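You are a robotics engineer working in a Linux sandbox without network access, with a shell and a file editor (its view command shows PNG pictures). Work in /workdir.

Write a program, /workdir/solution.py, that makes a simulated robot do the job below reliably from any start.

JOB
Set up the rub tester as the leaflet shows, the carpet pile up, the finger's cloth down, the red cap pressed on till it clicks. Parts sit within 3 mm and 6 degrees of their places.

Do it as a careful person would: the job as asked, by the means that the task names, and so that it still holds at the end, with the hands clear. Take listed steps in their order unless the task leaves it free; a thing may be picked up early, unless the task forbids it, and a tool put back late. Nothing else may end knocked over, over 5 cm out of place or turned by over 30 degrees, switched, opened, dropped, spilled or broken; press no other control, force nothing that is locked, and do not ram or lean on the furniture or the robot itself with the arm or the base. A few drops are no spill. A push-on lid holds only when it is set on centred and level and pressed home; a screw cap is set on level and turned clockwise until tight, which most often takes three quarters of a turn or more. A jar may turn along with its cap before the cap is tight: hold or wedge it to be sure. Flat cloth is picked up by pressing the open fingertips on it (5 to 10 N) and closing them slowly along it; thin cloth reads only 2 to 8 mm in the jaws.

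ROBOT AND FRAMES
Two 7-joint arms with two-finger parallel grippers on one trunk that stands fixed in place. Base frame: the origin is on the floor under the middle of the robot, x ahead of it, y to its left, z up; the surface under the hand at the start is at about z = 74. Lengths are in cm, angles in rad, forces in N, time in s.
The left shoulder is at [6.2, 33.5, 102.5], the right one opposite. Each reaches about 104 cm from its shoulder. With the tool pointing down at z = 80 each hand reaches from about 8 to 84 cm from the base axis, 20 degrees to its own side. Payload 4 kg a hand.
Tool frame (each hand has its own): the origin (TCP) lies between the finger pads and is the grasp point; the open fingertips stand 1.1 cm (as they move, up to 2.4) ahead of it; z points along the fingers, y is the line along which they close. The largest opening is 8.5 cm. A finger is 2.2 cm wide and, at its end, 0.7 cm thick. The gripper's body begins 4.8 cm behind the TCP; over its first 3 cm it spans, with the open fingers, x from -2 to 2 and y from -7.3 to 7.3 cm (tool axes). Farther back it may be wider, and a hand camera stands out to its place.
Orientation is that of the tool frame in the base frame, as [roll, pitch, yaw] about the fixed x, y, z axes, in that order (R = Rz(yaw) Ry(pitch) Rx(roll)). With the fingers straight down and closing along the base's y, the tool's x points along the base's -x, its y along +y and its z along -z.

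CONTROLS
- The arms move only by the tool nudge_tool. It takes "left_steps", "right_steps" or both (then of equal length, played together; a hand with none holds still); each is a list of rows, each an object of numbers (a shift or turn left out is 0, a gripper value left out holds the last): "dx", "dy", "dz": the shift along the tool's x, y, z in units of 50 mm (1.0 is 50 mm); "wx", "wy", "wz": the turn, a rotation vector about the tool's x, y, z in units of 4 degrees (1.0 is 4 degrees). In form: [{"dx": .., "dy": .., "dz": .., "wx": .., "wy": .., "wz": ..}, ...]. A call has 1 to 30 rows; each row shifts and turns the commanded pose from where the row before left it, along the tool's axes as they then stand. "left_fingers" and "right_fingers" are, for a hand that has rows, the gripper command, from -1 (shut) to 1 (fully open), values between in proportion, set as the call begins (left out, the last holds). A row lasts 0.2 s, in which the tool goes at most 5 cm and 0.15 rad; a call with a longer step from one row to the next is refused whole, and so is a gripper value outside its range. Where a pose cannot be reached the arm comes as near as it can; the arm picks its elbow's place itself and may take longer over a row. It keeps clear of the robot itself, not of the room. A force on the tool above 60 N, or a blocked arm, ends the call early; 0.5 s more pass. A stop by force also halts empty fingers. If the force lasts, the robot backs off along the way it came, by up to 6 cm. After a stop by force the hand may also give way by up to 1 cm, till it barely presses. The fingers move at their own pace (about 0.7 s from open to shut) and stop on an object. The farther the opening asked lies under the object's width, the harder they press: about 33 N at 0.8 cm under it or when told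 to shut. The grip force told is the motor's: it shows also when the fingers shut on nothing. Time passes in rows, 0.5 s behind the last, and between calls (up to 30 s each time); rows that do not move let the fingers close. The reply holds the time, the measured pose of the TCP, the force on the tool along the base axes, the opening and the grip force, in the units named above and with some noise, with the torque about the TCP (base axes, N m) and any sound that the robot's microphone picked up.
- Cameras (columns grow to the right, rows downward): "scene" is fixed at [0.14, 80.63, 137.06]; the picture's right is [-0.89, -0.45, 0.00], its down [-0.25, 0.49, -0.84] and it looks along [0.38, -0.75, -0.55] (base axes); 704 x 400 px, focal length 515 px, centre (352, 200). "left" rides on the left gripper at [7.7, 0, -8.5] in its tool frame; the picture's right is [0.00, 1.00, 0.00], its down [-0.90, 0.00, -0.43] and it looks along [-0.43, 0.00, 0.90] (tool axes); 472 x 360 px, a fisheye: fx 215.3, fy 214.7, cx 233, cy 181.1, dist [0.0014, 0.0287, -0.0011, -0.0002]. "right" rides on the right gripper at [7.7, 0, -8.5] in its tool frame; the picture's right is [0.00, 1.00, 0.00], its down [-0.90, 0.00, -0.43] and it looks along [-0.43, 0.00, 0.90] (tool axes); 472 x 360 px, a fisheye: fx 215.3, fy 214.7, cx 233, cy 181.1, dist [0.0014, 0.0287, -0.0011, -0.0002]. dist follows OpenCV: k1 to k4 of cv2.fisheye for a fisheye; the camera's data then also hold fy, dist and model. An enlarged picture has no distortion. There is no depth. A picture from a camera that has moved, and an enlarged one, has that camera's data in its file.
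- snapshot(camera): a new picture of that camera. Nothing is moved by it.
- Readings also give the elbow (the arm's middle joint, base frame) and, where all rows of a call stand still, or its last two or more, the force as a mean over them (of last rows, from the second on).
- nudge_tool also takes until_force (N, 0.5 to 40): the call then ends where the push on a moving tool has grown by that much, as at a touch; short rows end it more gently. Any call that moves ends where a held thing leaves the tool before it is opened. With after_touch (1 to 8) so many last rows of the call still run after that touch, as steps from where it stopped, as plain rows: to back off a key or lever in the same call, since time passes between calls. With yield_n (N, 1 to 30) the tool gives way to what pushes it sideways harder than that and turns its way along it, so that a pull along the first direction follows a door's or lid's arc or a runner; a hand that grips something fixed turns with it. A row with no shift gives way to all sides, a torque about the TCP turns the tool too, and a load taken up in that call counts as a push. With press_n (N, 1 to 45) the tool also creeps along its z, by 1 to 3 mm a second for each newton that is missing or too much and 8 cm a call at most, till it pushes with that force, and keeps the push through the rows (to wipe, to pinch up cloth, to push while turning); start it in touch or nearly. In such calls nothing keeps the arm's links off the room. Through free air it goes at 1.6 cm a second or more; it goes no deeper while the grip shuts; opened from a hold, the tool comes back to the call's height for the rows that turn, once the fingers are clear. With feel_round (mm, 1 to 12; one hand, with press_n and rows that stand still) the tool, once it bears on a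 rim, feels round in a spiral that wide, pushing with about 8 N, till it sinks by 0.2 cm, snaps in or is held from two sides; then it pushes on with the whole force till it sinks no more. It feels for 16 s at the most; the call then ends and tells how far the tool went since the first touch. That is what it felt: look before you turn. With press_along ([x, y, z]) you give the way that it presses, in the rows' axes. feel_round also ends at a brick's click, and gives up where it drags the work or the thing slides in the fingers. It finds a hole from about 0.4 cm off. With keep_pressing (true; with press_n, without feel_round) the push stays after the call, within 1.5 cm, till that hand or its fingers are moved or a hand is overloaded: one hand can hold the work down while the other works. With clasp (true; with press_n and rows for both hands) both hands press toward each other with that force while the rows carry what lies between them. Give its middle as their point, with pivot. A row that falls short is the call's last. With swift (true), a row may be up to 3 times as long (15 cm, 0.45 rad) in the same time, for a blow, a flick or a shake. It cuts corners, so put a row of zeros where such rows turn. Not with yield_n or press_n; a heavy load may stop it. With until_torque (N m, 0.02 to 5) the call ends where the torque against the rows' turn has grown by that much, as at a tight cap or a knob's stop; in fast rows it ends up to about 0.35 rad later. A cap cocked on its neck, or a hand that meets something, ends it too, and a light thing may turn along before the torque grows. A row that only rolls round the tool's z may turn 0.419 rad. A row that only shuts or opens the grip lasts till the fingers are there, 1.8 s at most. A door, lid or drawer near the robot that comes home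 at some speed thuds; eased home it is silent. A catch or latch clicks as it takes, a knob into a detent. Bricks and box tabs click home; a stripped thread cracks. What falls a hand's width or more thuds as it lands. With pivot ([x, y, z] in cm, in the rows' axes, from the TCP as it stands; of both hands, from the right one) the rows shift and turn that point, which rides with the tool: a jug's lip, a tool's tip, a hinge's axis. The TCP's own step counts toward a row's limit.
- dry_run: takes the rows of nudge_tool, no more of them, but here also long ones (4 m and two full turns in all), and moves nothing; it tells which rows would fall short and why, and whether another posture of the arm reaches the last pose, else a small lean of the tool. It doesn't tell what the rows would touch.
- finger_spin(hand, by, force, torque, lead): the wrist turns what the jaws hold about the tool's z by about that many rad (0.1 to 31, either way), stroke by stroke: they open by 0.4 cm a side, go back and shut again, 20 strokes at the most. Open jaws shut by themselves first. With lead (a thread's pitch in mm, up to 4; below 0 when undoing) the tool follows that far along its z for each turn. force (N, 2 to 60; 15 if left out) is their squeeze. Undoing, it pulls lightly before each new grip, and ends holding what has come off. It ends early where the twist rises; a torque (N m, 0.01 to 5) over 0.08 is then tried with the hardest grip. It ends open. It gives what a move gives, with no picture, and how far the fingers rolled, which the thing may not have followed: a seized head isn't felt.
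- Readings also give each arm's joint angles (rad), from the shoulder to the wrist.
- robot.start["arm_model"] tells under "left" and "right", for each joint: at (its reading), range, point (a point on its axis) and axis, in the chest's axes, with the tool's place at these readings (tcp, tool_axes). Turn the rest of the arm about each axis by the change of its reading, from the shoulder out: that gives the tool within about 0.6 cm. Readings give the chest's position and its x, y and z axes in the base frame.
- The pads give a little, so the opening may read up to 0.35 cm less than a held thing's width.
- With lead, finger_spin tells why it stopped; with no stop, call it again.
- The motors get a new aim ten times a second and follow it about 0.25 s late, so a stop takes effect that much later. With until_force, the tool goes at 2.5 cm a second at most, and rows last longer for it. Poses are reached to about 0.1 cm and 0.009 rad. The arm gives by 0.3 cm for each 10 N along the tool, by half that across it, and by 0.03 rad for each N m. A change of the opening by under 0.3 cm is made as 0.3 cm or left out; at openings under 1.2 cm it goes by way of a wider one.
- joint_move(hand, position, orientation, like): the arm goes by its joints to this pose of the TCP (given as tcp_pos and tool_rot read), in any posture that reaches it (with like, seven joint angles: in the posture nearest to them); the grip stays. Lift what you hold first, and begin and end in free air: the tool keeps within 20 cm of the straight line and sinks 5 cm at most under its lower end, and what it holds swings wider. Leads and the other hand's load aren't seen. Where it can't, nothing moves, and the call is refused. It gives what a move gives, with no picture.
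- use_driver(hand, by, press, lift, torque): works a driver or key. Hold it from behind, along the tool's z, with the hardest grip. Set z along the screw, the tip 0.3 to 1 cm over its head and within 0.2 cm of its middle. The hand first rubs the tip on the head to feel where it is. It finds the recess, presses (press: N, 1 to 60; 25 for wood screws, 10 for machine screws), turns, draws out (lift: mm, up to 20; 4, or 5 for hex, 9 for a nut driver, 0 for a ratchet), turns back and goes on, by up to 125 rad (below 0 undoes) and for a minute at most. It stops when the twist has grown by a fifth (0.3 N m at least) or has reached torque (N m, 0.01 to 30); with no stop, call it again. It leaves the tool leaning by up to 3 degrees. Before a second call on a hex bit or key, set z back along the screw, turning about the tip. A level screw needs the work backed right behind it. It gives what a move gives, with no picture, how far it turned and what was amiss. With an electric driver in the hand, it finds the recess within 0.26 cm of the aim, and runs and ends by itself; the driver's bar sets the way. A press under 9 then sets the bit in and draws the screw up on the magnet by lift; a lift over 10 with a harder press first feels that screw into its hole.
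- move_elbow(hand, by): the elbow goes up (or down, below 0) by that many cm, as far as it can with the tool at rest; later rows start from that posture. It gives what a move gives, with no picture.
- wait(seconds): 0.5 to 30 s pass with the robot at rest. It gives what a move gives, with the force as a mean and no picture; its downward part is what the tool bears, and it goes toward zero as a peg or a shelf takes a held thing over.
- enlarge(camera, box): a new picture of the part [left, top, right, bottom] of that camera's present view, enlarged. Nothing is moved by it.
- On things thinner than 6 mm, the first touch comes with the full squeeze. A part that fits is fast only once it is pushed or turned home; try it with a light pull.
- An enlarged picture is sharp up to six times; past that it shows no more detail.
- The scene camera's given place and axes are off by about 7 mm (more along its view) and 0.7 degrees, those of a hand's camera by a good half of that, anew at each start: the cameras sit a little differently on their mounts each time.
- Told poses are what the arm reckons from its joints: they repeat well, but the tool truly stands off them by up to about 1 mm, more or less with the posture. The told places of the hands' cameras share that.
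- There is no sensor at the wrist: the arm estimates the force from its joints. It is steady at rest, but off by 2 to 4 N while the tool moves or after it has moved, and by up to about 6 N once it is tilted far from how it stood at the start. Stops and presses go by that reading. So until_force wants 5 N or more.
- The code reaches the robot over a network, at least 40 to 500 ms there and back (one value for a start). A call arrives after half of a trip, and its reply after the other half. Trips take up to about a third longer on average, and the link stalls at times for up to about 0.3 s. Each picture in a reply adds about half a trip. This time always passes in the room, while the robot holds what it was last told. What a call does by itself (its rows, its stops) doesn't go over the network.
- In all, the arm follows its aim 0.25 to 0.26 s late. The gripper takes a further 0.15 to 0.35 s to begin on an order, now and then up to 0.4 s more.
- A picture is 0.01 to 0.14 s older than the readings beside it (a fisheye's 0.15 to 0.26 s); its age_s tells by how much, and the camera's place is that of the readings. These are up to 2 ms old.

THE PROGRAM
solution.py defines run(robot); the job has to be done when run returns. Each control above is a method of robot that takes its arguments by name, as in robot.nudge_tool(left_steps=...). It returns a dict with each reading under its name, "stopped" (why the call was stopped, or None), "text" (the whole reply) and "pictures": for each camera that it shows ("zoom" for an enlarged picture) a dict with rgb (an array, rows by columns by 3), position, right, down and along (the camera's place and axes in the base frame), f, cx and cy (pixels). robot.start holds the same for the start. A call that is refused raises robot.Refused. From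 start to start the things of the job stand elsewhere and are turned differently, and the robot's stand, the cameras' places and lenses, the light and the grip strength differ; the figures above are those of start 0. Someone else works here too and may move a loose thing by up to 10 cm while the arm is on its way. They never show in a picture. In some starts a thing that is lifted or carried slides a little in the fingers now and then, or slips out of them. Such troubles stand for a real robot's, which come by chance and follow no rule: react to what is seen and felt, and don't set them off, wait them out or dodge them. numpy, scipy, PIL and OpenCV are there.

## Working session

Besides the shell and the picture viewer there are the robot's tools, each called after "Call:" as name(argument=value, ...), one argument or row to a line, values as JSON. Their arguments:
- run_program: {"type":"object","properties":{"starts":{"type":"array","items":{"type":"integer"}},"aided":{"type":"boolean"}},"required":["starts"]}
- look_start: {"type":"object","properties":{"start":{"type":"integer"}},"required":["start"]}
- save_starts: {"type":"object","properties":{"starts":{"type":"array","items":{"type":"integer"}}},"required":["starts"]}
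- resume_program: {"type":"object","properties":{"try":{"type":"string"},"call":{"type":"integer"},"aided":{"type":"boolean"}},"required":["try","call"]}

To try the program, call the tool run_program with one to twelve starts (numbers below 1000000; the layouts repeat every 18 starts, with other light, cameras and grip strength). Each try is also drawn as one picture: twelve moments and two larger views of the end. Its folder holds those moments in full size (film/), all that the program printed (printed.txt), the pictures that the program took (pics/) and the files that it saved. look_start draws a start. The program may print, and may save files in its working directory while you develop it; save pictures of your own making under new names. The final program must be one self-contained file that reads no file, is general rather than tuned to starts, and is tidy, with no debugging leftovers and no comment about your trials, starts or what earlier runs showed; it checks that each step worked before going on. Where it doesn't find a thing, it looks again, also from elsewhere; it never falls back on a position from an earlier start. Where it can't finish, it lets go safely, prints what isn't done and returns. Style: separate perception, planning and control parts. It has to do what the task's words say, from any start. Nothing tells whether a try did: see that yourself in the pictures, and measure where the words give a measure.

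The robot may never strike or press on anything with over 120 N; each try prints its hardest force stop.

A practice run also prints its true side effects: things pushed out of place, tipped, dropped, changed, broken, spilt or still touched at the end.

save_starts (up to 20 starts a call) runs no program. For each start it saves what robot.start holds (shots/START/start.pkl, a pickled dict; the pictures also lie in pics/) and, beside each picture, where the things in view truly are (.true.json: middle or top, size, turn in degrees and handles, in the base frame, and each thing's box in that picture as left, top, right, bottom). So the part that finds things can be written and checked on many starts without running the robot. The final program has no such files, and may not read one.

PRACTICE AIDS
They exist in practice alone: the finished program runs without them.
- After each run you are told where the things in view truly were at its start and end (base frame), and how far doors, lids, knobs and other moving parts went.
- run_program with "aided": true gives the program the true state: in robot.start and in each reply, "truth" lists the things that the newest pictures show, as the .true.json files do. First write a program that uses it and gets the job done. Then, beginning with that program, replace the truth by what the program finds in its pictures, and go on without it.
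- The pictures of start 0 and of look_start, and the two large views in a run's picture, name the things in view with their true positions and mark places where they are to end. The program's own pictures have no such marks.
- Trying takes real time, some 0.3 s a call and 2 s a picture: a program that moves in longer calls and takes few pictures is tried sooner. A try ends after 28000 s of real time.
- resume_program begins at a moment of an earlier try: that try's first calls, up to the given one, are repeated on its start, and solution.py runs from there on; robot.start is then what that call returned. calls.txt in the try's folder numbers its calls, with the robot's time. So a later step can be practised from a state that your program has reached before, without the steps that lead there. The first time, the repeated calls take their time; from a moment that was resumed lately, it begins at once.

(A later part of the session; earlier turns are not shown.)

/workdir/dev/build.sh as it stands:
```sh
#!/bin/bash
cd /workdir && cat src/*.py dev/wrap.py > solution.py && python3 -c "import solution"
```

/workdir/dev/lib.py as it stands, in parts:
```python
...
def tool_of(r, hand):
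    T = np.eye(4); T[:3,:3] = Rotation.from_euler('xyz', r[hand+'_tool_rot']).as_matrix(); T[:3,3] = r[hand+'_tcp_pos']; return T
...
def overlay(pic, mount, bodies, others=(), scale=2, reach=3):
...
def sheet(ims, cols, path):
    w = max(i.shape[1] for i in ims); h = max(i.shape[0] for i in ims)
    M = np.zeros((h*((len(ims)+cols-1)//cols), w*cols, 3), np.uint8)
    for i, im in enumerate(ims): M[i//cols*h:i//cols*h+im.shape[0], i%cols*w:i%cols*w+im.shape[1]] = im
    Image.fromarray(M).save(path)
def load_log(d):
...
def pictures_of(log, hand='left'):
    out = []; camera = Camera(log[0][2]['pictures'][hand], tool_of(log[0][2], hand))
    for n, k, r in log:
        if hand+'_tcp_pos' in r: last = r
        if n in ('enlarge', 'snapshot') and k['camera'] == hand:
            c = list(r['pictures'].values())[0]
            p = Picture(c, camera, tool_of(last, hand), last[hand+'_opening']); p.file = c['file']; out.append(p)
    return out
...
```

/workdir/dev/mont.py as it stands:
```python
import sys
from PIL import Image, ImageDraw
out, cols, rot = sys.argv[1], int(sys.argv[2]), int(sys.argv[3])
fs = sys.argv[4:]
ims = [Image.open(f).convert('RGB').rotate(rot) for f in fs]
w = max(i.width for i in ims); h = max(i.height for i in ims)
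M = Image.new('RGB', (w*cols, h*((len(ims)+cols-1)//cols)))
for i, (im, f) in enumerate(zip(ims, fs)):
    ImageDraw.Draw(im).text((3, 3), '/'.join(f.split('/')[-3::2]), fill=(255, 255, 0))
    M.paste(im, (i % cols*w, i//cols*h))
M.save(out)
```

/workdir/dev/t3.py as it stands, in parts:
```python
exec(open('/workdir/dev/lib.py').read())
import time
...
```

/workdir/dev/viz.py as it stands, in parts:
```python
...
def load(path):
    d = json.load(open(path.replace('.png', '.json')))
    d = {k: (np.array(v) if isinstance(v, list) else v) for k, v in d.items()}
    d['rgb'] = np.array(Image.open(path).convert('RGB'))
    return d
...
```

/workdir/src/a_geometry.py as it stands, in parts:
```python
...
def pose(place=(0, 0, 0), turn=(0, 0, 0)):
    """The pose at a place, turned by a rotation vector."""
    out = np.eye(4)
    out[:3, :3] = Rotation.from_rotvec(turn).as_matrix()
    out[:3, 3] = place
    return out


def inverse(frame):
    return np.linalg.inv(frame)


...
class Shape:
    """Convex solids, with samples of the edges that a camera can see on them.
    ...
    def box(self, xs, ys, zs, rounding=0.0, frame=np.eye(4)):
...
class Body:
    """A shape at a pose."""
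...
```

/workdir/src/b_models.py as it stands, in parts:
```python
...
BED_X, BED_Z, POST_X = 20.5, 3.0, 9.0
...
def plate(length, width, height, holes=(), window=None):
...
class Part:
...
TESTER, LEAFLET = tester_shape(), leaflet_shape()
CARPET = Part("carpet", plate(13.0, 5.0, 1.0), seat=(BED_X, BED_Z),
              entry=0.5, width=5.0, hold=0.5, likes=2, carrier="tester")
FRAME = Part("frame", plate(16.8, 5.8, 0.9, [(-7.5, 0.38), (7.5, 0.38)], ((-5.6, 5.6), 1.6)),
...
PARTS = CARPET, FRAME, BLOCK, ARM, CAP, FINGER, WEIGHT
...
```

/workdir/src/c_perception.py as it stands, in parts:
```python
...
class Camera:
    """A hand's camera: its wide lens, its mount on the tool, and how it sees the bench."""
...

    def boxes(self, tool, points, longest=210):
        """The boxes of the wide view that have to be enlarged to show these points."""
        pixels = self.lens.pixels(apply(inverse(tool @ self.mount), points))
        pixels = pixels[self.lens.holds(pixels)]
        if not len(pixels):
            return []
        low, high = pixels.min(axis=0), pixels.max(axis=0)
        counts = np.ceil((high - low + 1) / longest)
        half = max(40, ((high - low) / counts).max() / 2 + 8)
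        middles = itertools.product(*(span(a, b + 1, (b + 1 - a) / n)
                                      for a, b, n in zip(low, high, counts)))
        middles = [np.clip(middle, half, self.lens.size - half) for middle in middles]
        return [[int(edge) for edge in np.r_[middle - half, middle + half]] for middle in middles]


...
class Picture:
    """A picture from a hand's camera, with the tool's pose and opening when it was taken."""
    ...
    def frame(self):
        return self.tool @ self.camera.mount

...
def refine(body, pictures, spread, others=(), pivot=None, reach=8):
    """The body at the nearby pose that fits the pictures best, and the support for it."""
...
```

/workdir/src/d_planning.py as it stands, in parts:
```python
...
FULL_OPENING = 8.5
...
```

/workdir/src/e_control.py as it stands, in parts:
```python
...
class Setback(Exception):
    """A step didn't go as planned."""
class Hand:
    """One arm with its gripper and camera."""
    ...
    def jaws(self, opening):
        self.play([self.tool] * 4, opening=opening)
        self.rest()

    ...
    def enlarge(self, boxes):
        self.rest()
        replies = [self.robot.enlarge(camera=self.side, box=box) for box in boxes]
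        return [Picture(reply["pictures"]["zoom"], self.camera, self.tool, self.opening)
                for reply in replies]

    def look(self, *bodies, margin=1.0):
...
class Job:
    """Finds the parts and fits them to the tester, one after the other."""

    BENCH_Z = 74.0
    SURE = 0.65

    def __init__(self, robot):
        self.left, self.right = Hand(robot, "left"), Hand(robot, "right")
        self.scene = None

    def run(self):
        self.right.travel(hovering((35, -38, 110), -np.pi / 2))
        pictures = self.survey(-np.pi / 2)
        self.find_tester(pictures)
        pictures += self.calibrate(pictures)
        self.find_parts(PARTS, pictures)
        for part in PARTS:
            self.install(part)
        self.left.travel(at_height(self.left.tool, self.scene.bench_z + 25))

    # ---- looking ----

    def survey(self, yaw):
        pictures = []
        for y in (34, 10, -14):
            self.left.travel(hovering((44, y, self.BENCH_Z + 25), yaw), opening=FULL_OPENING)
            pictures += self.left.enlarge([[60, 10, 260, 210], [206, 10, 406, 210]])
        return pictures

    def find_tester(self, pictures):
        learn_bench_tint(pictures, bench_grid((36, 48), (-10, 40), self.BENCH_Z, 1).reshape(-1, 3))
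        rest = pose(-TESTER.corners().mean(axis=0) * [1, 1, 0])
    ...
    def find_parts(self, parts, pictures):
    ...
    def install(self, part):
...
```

Call:
run_program(
  starts=[0],
)

```text
start 0: the program ran to its end; ended at 54 s after 35 calls; force stops 0; side effects: none; picture: runs/008_start0/film.png
truly, at the start (base frame, cm): purple carpet specimen middle [47.1, -12.5, 74.5], turned 145.0 degrees; hold-down frame middle [29.8, -2.0, 74.4], turned -82.0 degrees; crank block middle [39.1, 34.4, 76.1], turned -95.0 degrees; rubbing arm middle [30.5, 26.4, 74.5], turned -91.0 degrees; rubbing finger middle [44.4, 9.4, 77.8], turned -80.0 degrees; blue ring weight middle [45.0, 39.7, 75.1], turned -85.0 degrees; red retaining cap middle [25.7, 19.0, 75.2], turned 162.0 degrees; green tube plug middle [36.6, -25.3, 74.7], turned 179.0 degrees; yellow tube plug middle [44.6, -25.3, 74.7], turned 179.0 degrees; green tube plug middle [28.6, -25.3, 74.7], turned 179.0 degrees; leaflet middle [72.3, 10.2, 87.3], turned -94.0 degrees
truly, at the end (base frame, cm): purple carpet specimen middle [47.1, -12.5, 74.5], turned 145.0 degrees; hold-down frame middle [29.8, -2.0, 74.4], turned -82.0 degrees; crank block middle [39.1, 34.4, 76.1], turned -95.0 degrees; rubbing arm middle [30.5, 26.4, 74.5], turned -91.0 degrees; rubbing finger middle [44.4, 9.4, 77.8], turned -80.0 degrees; blue ring weight middle [45.0, 39.7, 75.1], turned -85.0 degrees; red retaining cap middle [25.7, 19.0, 75.2], turned 162.0 degrees; yellow tube plug middle [44.6, -25.3, 74.7], turned 179.0 degrees; green tube plug middle [36.6, -25.3, 74.7], turned 179.0 degrees; green tube plug middle [28.6, -25.3, 74.7], turned 179.0 degrees; blue tube plug middle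 [40.6, -43.3, 74.7], turned 179.0 degrees; leaflet middle [72.3, 10.2, 87.3], turned -94.0 degrees; blue tube plug middle [32.6, -43.3, 74.7], turned 179.0 degrees
Not done: the carpet isn't where it was seen
```

```bash
cd /workdir && cat runs/008_start0/notes.txt; ls runs/008_start0/pics | grep png | tr '\n' ' '
```

```text
#29 calibrated -0.33 0.94 [53.49 26.99 73.98] -89.97 [7.80 0.06 -8.07]
#29 found carpet 0.94 [47.16 -12.46 74.11]
#29 found arm 1.00 [30.47 26.37 73.89]
#29 found cap 1.00 [25.70 18.98 73.97]
#29 found weight 0.97 [45.00 39.73 74.00]
#29 found frame 0.95 [29.86 -2.01 74.00]
#29 found block 0.99 [39.13 34.36 73.99]
#29 found finger 0.95 [44.41 9.42 74.01]
#29 plan carpet [-0.00 0.00 2.29] 7.20 -0.06
#32 check carpet 0.71 [47.40 -12.59 74.08] 0.27
#35 check carpet 0.62 [47.42 -12.62 74.03] 0.07
#35 cpu 9.95
000_left.png 000_right.png 000_scene.png 006_zoom.png 007_zoom.png 012_zoom.png 013_zoom.png 018_zoom.png 019_zoom.png 023_zoom.png 024_zoom.png 034_zoom.png 035_zoom.png 039_zoom.png 042_zoom.png 
```

```bash
cd /workdir && cat >> dev/wrap.py <<'E'

# record of the fits, for replay
_FITS = []
_Picture_init = Picture.__init__
_COUNT = [0]
def _init(s, data, camera, tool, opening):
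    _Picture_init(s, data, camera, tool, opening); s.index = len(_LOG) - 1; s.opening = opening
Picture.__init__ = _init
def _name(shape):
    return 'tester' if shape is TESTER else next((p.name for p in PARTS if p.shape is shape), None)
_note = note
_PICS = []
_enlarge = Hand.enlarge
def _enl(s, boxes):
    _PICS[:] = _enlarge(s, boxes); return list(_PICS)
Hand.enlarge = _enl
_JOB = []
_job_init = Job.__init__
def _ji(s, robot): _job_init(s, robot); _JOB.append(s)
Job.__init__ = _ji
def note(*things):
    _note(*things)
    if _JOB and _JOB[0].scene is not None and _PICS:
        _FITS.append(dict(call=len(_LOG) - 1, what=' '.join(str(t) for t in things[:2] if isinstance(t, str)), mount=_PICS[0].camera.mount.copy(), tint=_PICS[0].camera.bench_tint, pics=[(p.index, p.tool, p.opening) for p in _PICS],
                          bodies={n: b.frame.copy() for n, b in _JOB[0].scene.bodies.items()}))
        _pickle.dump(_FITS, open('fits.pkl', 'wb'))
E
cat >> dev/lib.py <<'E'
SHAPES = {p.name: p.shape for p in PARTS}; SHAPES['tester'] = TESTER
def note(*a): pass
def state_at(d, call, log=None):
    """pictures and bodies of the last note at or before this call"""
    log = log or load_log(d)
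    f = [f for f in pickle.load(open(d+'/fits.pkl', 'rb')) if f['call'] <= call][-1]
    side = log[f['pics'][0][0]][1]['camera']
    camera = Camera(log[0][2]['pictures'][side], tool_of(log[0][2], side)); camera.mount = f['mount']; camera.bench_tint = f['tint']
    pics = [Picture(list(log[i][2]['pictures'].values())[0], camera, tool, op) for i, tool, op in f['pics']]
    return pics, {n: Body(SHAPES[n], fr) for n, fr in f['bodies'].items()}
E
cat > dev/show.py <<'E'
# show.py run call [call...] : overlays of the scene model on the pictures
exec(open('/workdir/dev/lib.py').read())
d = glob.glob('/workdir/runs/'+sys.argv[1]+'*')[0] if not os.path.isdir('/workdir/runs/'+sys.argv[1]) else '/workdir/runs/'+sys.argv[1]
log = load_log(d); ims = []
scale = float(os.environ.get('S', 1.5))
for c in map(int, sys.argv[2:]):
    pics, bodies = state_at(d, c, log)
    for p in pics:
        im = overlay(p, p.camera.mount, [] if os.environ.get('RAW') else list(bodies.values()), scale=scale)
        cv2.putText(im, str(c), (5, 20), 0, 0.7, (255, 255, 0), 2); ims.append(im)
sheet(ims, int(os.environ.get('C', 2)), '/workdir/pics/a.png')
E
sed -i 's/SURE = 0.65/SURE = 0.5/' src/e_control.py && dev/build.sh
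```

```text
(no output)
```

Call:
run_program(
  starts=[0],
)

```text
start 0: the program ran to its end; ended at 220 s after 208 calls; force stops 0; side effects: none; picture: runs/009_start0/film.png
truly, at the start (base frame, cm): purple carpet specimen middle [47.1, -12.5, 74.5], turned 145.0 degrees; hold-down frame middle [29.8, -2.0, 74.4], turned -82.0 degrees; crank block middle [39.1, 34.4, 76.1], turned -95.0 degrees; rubbing arm middle [30.5, 26.4, 74.5], turned -91.0 degrees; rubbing finger middle [44.4, 9.4, 77.8], turned -80.0 degrees; blue ring weight middle [45.0, 39.7, 75.1], turned -85.0 degrees; red retaining cap middle [25.7, 19.0, 75.2], turned 162.0 degrees; green tube plug middle [36.6, -25.3, 74.7], turned 179.0 degrees; yellow tube plug middle [44.6, -25.3, 74.7], turned 179.0 degrees; green tube plug middle [28.6, -25.3, 74.7], turned 179.0 degrees; leaflet middle [72.3, 10.2, 87.3], turned -94.0 degrees
truly, at the end (base frame, cm): purple carpet specimen middle [53.6, 6.6, 77.5], turned -90.0 degrees; hold-down frame middle [53.5, 6.5, 78.4], turned -90.0 degrees; crank block middle [53.6, 27.4, 81.1], turned -90.0 degrees; rubbing arm middle [38.4, 23.9, 74.5], turned -92.0 degrees; rubbing finger middle [44.4, 9.4, 77.8], turned -80.0 degrees; blue ring weight middle [45.0, 39.7, 75.1], turned -85.0 degrees; red retaining cap middle [25.7, 19.0, 75.2], turned 162.0 degrees; leaflet middle [72.3, 10.2, 87.3], turned -94.0 degrees; blue tube plug middle [32.6, -43.3, 74.7], turned 179.0 degrees; blue tube plug middle [40.6, -43.3, 74.7], turned 179.0 degrees; green tube plug middle [36.6, -25.3, 74.7], turned 179.0 degrees; green tube plug middle [28.6, -25.3, 74.7], turned 179.0 degrees; yellow tube plug middle [44.6, -25.3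, 74.7], turned 179.0 degrees
Not done: stopped in row 6 (left hand): the held thing left the tool; the commanded pose is now the measured one
```

```bash
cd /workdir && cat runs/009_start0/notes.txt | tail -n +9
```

```text
#27 plan carpet [-0.00 0.00 2.29] 7.20 -0.06
#31 check carpet 0.67 [47.15 -12.47 74.02] 0.04
#35 check carpet 0.57 [47.46 -12.65 74.03] 0.36
#47 grip 4.99 [0.007 0.014 0.005] [-0.10 -0.80 0.50]
#56 held carpet 0.91 [-0.40 0.05 0.30] [0.001 -0.002 0.001] 4.99
#56   tester 0.81 [0.011 -0.019 -0.017]
#62 held carpet 0.89 [0.004 0.010 -0.005] [0.001 0.001 -0.005] 4.99
#62   tester 0.89 [0.014 0.012 -0.015]
#69 aligned [-0.02 0.01 0.85] [0.30 -0.40 -0.80]
#71 down False [0.09 0.01 -0.27] [-1.90 0.20 7.80]
#75 held carpet 0.95 [-0.057 -0.028 0.010] [0.001 -0.003 0.006] 4.99
#75   tester 0.91 [-0.003 -0.044 -0.009]
#83   tester 0.97 [-0.022 0.030 0.001]
#83   carrier carpet 0.71 [20.50 0.01 3.00] [0.000 0.000 -0.003]
#83 in place carpet True
#83 plan frame [-0.00 0.00 2.12] 8.00 -0.12
#86 check frame 1.00 [29.84 -2.09 73.95] 0.06
#91 check frame 0.94 [29.84 -2.07 73.95] 0.02
#102 grip 5.80 [0.024 0.038 0.018] [-1.10 0.30 2.50]
#108 held frame 0.99 [0.001 0.024 0.014] [-0.000 -0.003 0.001] 5.80
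#108   tester 0.86 [0.026 0.038 0.003]
#113 held frame 1.00 [0.004 -0.000 -0.015] [0.001 0.001 -0.000] 5.80
#113   tester 0.84 [0.001 -0.022 0.002]
#121 aligned [0.00 -0.01 2.06] [-0.70 -1.70 -3.80]
#123 down True [0.031 -0.026 -0.024] [-0.80 0.20 -1.50]
#127 held frame 0.99 [-0.000 0.000 -0.003] [-0.002 0.000 -0.000] 5.80
#127   tester 0.79 [-0.025 -0.031 -0.002]
#135   tester 0.95 [0.01 0.06 -0.01]
#135   carrier frame 0.98 [20.51 0.04 3.98] [0.000 0.000 0.003]
#135 in place frame True
#135 plan block [-0.00 0.00 2.60] 5.00 -0.13
#138 check block 0.91 [39.15 34.36 73.93] 0.07
#142 check block 0.92 [39.15 34.32 73.91] 0.05
#153 grip 2.81 [0.037 0.011 -0.041] [-0.20 -0.80 0.20]
#159 held block 0.96 [0.031 0.019 -0.003] [0.001 0.031 -0.008] 2.81
#159   tester 0.75 [-0.007 -0.037 0.003]
#163 held block 0.95 [0.024 0.003 -0.020] [-0.000 0.001 -0.000] 2.81
#163   tester 0.78 [0.035 -0.015 0.004]
#171 aligned [-0.01 -0.04 1.68] [0.80 0.20 -0.40]
#173 down True [0.03 -0.05 0.07] [-0.20 -0.50 -1.10]
#177 held block 0.95 [0.017 0.002 -0.030] [-0.001 0.025 0.003] 2.81
#177   tester 0.80 [-0.021 -0.001 0.009]
#185   tester 0.88 [-0.007 -0.017 -0.005]
#185   carrier block 0.96 [-0.38 0.06 4.99] [0.000 0.000 -0.007]
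#185 in place block True
#185 plan arm [-0.00 0.00 2.55] 5.20 -0.14
#190 check arm 0.99 [30.53 26.36 73.89] 0.07
#194 check arm 0.99 [30.56 26.36 73.92] 0.06
#206 grip 2.99 [0.00 -0.06 -0.01] [-0.50 -0.80 0.80]
#208 TEXT stopped in row 6 (left hand): the held thing left the tool; the commanded pose is now the measured one
#208 cpu 19.68
```

```bash
cd /workdir && python3 dev/show.py 009_start0 31 35 62
```

```text
(no output)
```

View /workdir/pics/a.png

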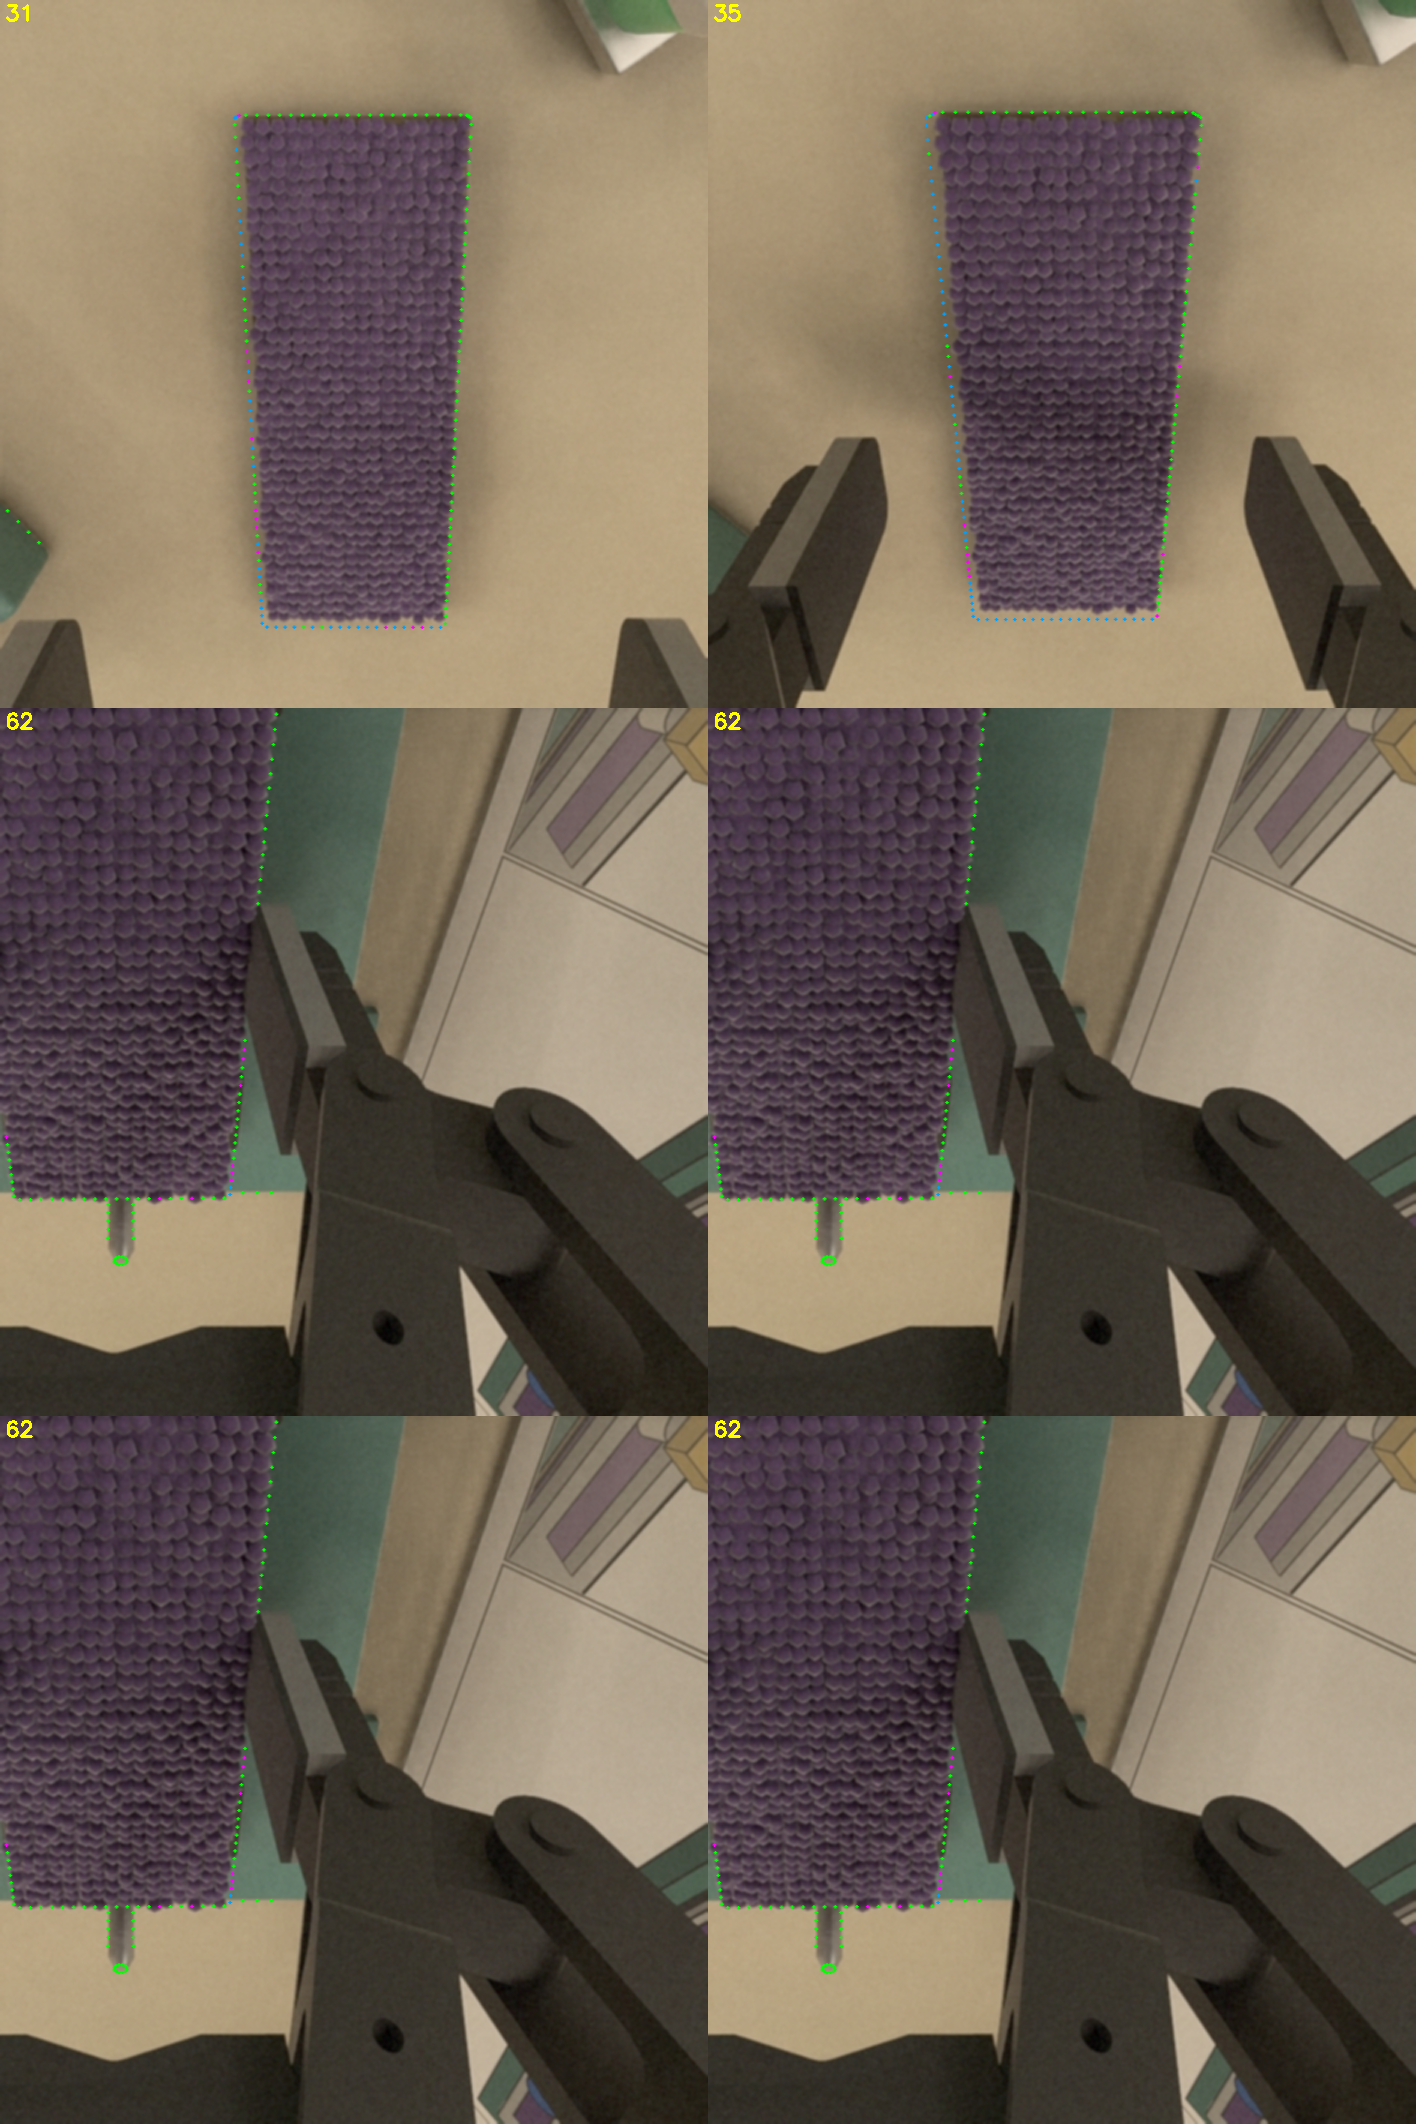

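View /workdir/runs/009_start0/film.png

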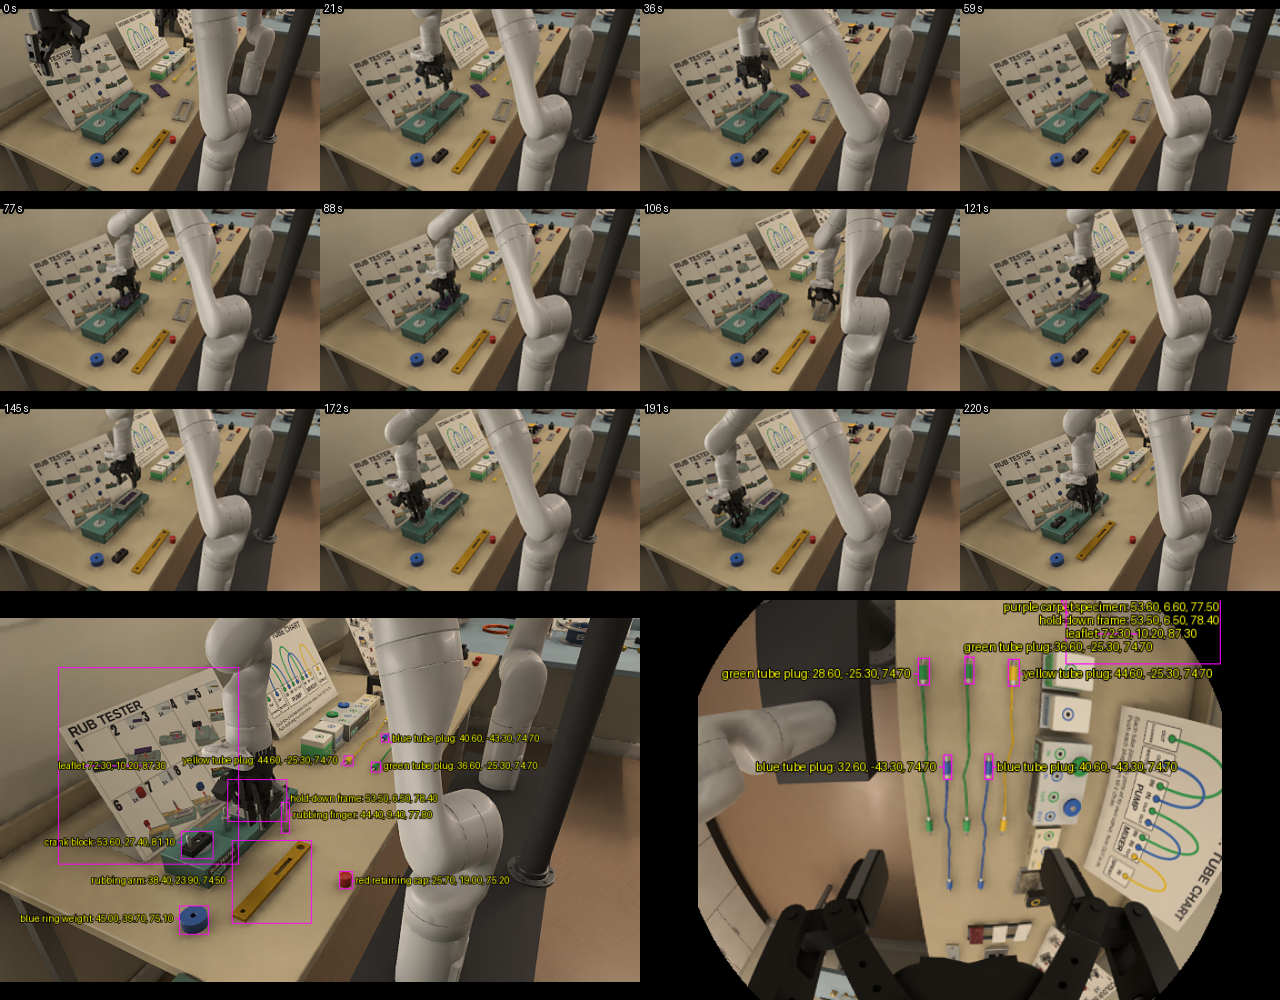

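```bash
cd /workdir && python3 - <<'E'
import re
s=open('src/e_control.py').read()
s=s.replace('''        replies = [self.robot.enlarge(camera=self.side, box=box) for box in boxes]
        return [Picture(reply["pictures"]["zoom"], self.camera, self.tool, self.opening)
                for reply in replies]
''','''        return [Picture(self.robot.enlarge(camera=self.side, box=box)["pictures"]["zoom"],
                        self.camera, self.tool, self.opening) for box in boxes]
''')
open('src/e_control.py','w').write(s)
E
cat > dev/t4.py <<'E'
exec(open('/workdir/dev/lib.py').read())
d='runs/009_start0'; log=load_log(d)
for i in range(204,209):
    r=log[i][2]; print(i,log[i][0],r['clock'],r['left_tcp_pos'],r['left_opening'],r['left_grip_force'],r['left_wrist_force'])
pics,b=state_at(d,35,log); cam=pics[0].camera
allp=pictures_of(log)
for p in allp: p.camera=cam
print([p.file[-12:] for p in allp])
true=pose((47.1,-12.5,74),np.radians(145)*Z)
sets=dict(survey=allp[:10],hover=allp[10:11],near=allp[11:12])
for h,r,ins in [(1,0,0),(.8,0,0),(.7,0,0),(.6,0,0),(.9,.2,0),(.9,.3,0),(1,.3,0),(1,.4,0),(.9,0,.08),(.8,0,.05),(.8,.2,0)]:
    sh=Shape().box((-6.5+ins,6.5-ins),(-2.5+ins,2.5-ins),(-r,h),rounding=r)
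    keep=sh.edges[:,0,2]>0.01; sh.edges=sh.edges[keep]; sh.radii=sh.radii[keep]
    b2=Shape().box((-6.5,6.5),(-2.5,2.5),(0,h)); keep=b2.edges[:,0,2]<0.01
    sh.edges=np.r_[sh.edges,b2.edges[keep]]; sh.radii=np.r_[sh.radii,b2.radii[keep]]
    print((h,r,ins),end=' ')
    for k,ps in list(sets.items())+[('all',allp[:12])]:
        f,s=refine(Body(sh,true),ps,(.2,.2,.3,0,0,.03),[b['tester']])
        print(k,np.round((inverse(true)@f.frame)[:3,3],2),round(s,2),end=' | ')
    print()
E
python3 dev/t4.py; python3 dev/mont.py pics/a.png 3 0 $(ls runs/009_start0/pics/*zoom.png | sed -n '11,22p')
```

```text
204 nudge_tool 213.2 [30.56, 26.28, 76.5] 5.2 0.0 [0.4, 0.4, -0.5]
205 nudge_tool 215.2 [30.55, 26.3, 76.5] 2.99 31.2 [0.0, 0.9, 1.0]
206 wait 216.2 [30.56, 26.3, 76.5] 2.99 31.3 [-0.5, -0.8, 0.8]
207 nudge_tool 218.1 [30.53, 26.32, 87.26] 2.99 31.6 [0.5, 0.4, -1.2]
208 nudge_tool 219.7 [42.13, 22.58, 87.15] 2.0 0.0 [-0.3, -0.4, -0.2]
['005_zoom.png', '006_zoom.png', '009_zoom.png', '010_zoom.png', '015_zoom.png', '016_zoom.png', '020_zoom.png', '021_zoom.png', '031_zoom.png', '032_zoom.png', '037_zoom.png', '042_zoom.png', '063_zoom.png', '064_zoom.png', '065_zoom.png', '066_zoom.png', '070_zoom.png', '071_zoom.png', '072_zoom.png', '073_zoom.png', '085_zoom.png', '086_zoom.png', '087_zoom.png', '088_zoom.png', '096_zoom.png', '097_zoom.png', '101_zoom.png', '105_zoom.png', '106_zoom.png', '125_zoom.png', '126_zoom.png', '130_zoom.png', '131_zoom.png', '144_zoom.png', '145_zoom.png', '146_zoom.png', '147_zoom.png', '155_zoom.png', '156_zoom.png', '159_zoom.png', '164_zoom.png', '182_zoom.png', '183_zoom.png', '186_zoom.png', '187_zoom.png', '199_zoom.png', '200_zoom.png', '201_zoom.png', '202_zoom.png', '210_zoom.png', '211_zoom.png', '215_zoom.png', '216_zoom.png', '220_zoom.png',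 '221_zoom.png']
(1, 0, 0) survey [-0.04 -0.03  0.02] 0.95 | hover [ 0.01  0.03 -0.49] 0.97 | near [ 0.01  0.02 -0.35] 0.89 | all [-0.01  0.   -0.27] 0.87 | 
(0.8, 0, 0) survey [-0.04 -0.02  0.01] 1.0 | hover [ 0.    0.03 -0.32] 0.94 | near [-0.    0.03 -0.22] 0.83 | all [-0.03 -0.01 -0.04] 0.87 | 
(0.7, 0, 0) survey [-0.04 -0.02  0.03] 1.0 | hover [-0.    0.04 -0.3 ] 0.89 | near [-0.    0.04 -0.21] 0.95 | all [-0.03  0.   -0.  ] 0.89 | 
(0.6, 0, 0) survey [-0.04 -0.01  0.01] 0.97 | hover [-0.    0.04 -0.32] 0.96 | near [-0.01  0.04 -0.11] 0.95 | all [-0.03  0.02 -0.03] 0.94 | 
(0.9, 0.2, 0) survey [-0.04 -0.02  0.01] 1.0 | hover [-0.01  0.03 -0.22] 0.97 | near [-0.02  0.02 -0.1 ] 0.88 | all [-0.03  0.01 -0.04] 0.91 | 
(0.9, 0.3, 0) survey [-0.04 -0.02  0.02] 1.0 | hover [-0.    0.04 -0.32] 0.98 | near [-0.01  0.04 -0.16] 0.93 | all [-0.03  0.01 -0.01] 0.94 | 
(1, 0.3, 0) survey [-0.04 -0.02  0.  ] 0.99 | hover [ 0.    0.04 -0.41] 0.97 | near [-0.    0.04 -0.25] 0.93 | all [-0.03  0.   -0.04] 0.88 | 
(1, 0.4, 0) survey [-0.04 -0.02  0.01] 1.0 | hover [-0.    0.04 -0.33] 0.99 | near [-0.03 -0.   -0.01] 1.0 | all [-0.03  0.   -0.  ] 0.93 | 
(0.9, 0, 0.08) survey [-0.   -0.01  0.  ] 0.99 | hover [-0.03  0.04 -0.07] 0.92 | near [-0.02  0.04 -0.1 ] 0.89 | all [-0.03  0.03 -0.05] 0.97 | 
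(0.8, 0, 0.05) survey [-0.02 -0.01  0.01] 1.0 | hover [-0.02  0.04 -0.1 ] 0.99 | near [-0.03  0.03 -0.04] 0.96 | all [-0.03  0.03 -0.03] 0.99 | 
(0.8, 0.2, 0) survey [-0.04 -0.02  0.02] 1.0 | hover [-0.01  0.03 -0.14] 0.96 | near [-0.03  0.03 -0.  ] 0.88 | all [-0.03  0.01  0.  ] 0.93 | 
```

View /workdir/pics/a.png

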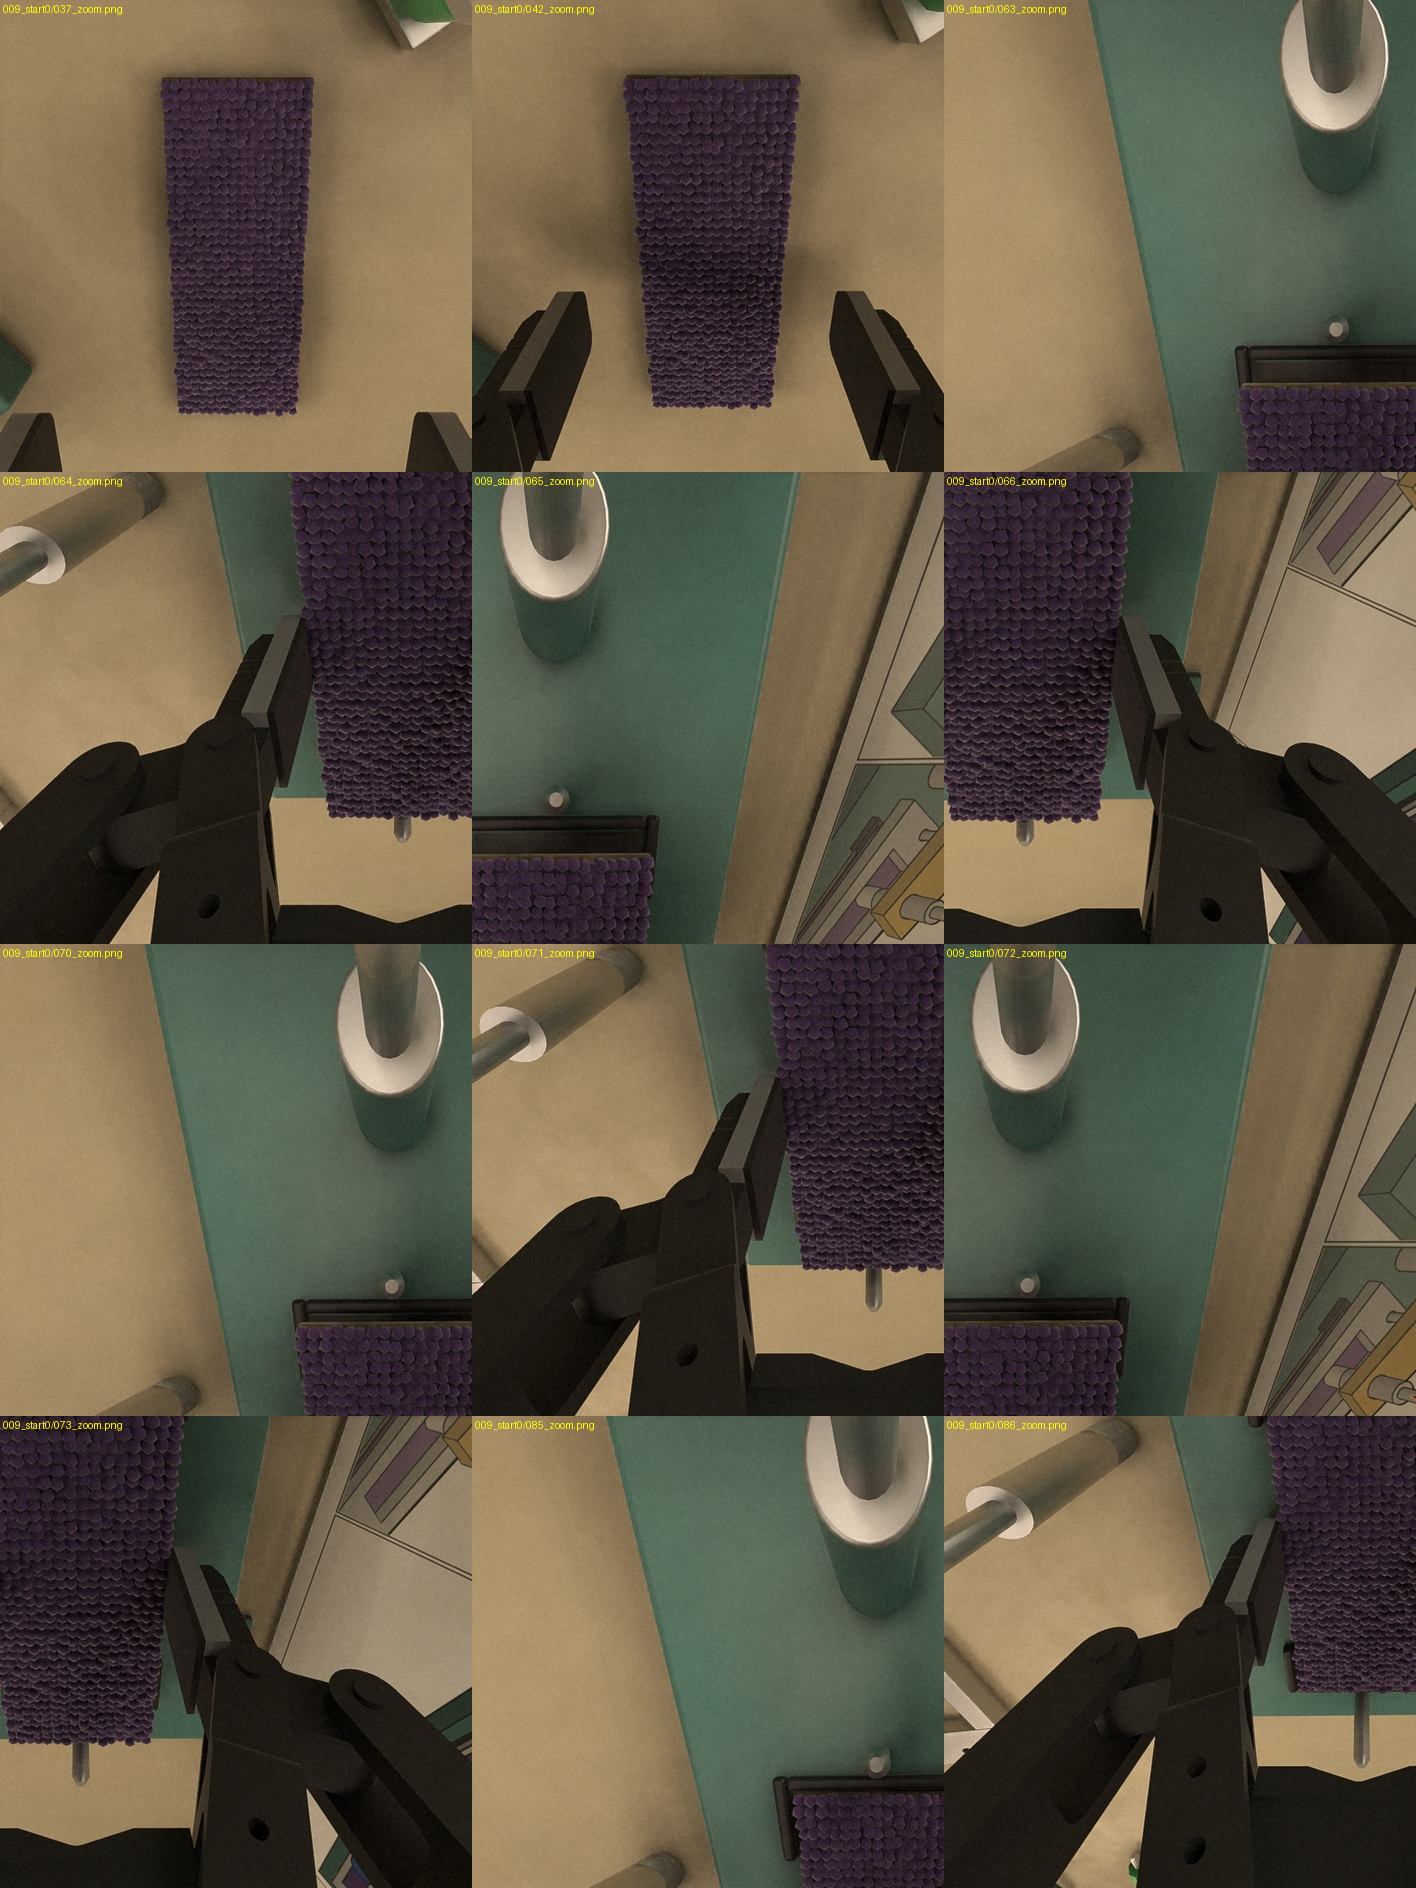

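```bash
cd /workdir && python3 - <<'E'
s=open('src/b_models.py').read()
s=s.replace('''CARPET = Part("carpet", plate(13.0, 5.0, 1.0), seat=(BED_X, BED_Z),
              entry=0.5,''','''CARPET = Part("carpet", plate(13.0, 5.0, 0.3).box((-6.45, 6.45), (-2.45, 2.45), (0.3, 0.8)),
              seat=(BED_X, BED_Z), entry=0.5,''')
open('src/b_models.py','w').write(s)
s=open('src/c_perception.py').read()
s=s.replace("longest=210","longest=250")
open('src/c_perception.py','w').write(s)
s=open('src/e_control.py').read()
s=s.replace('''        for part in PARTS:
            self.install(part)
''','''        for part in PARTS:
            for _ in range(3):
                try:
                    if part.name not in self.scene.bodies:
                        raise Setback("not seen")
                    self.install(part)
                    break
                except Setback as setback:
                    note("SETBACK", part.name, setback, self.left.tool[:3, 3])
                    self.left.jaws(FULL_OPENING)
                    self.scene.bodies.pop(part.name, None)
                    self.find_parts([part], self.survey(-np.pi / 2))
            else:
                raise Setback(part.name)
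''')
s=s.replace("SURE = 0.5","SURE = 0.65")
open('src/e_control.py','w').write(s)
E
cat >> dev/t4.py <<'E'
for k,ps in list(sets.items())+[('all',allp[:12])]:
    f,s=refine(Body(CARPET.shape,true),ps,(.2,.2,.3,0,0,.03),[b['tester']])
    print(k,np.round((inverse(true)@f.frame)[:3,3],2),round(s,2),end=' | ')
E
python3 dev/t4.py | tail -1; dev/build.sh
```

```text
survey [-0.02 -0.02  0.04] 0.98 | hover [-0.04  0.04 -0.07] 0.99 | near [-0.03  0.04 -0.01] 0.87 | all [-0.03  0.03 -0.01] 0.95 | 
```

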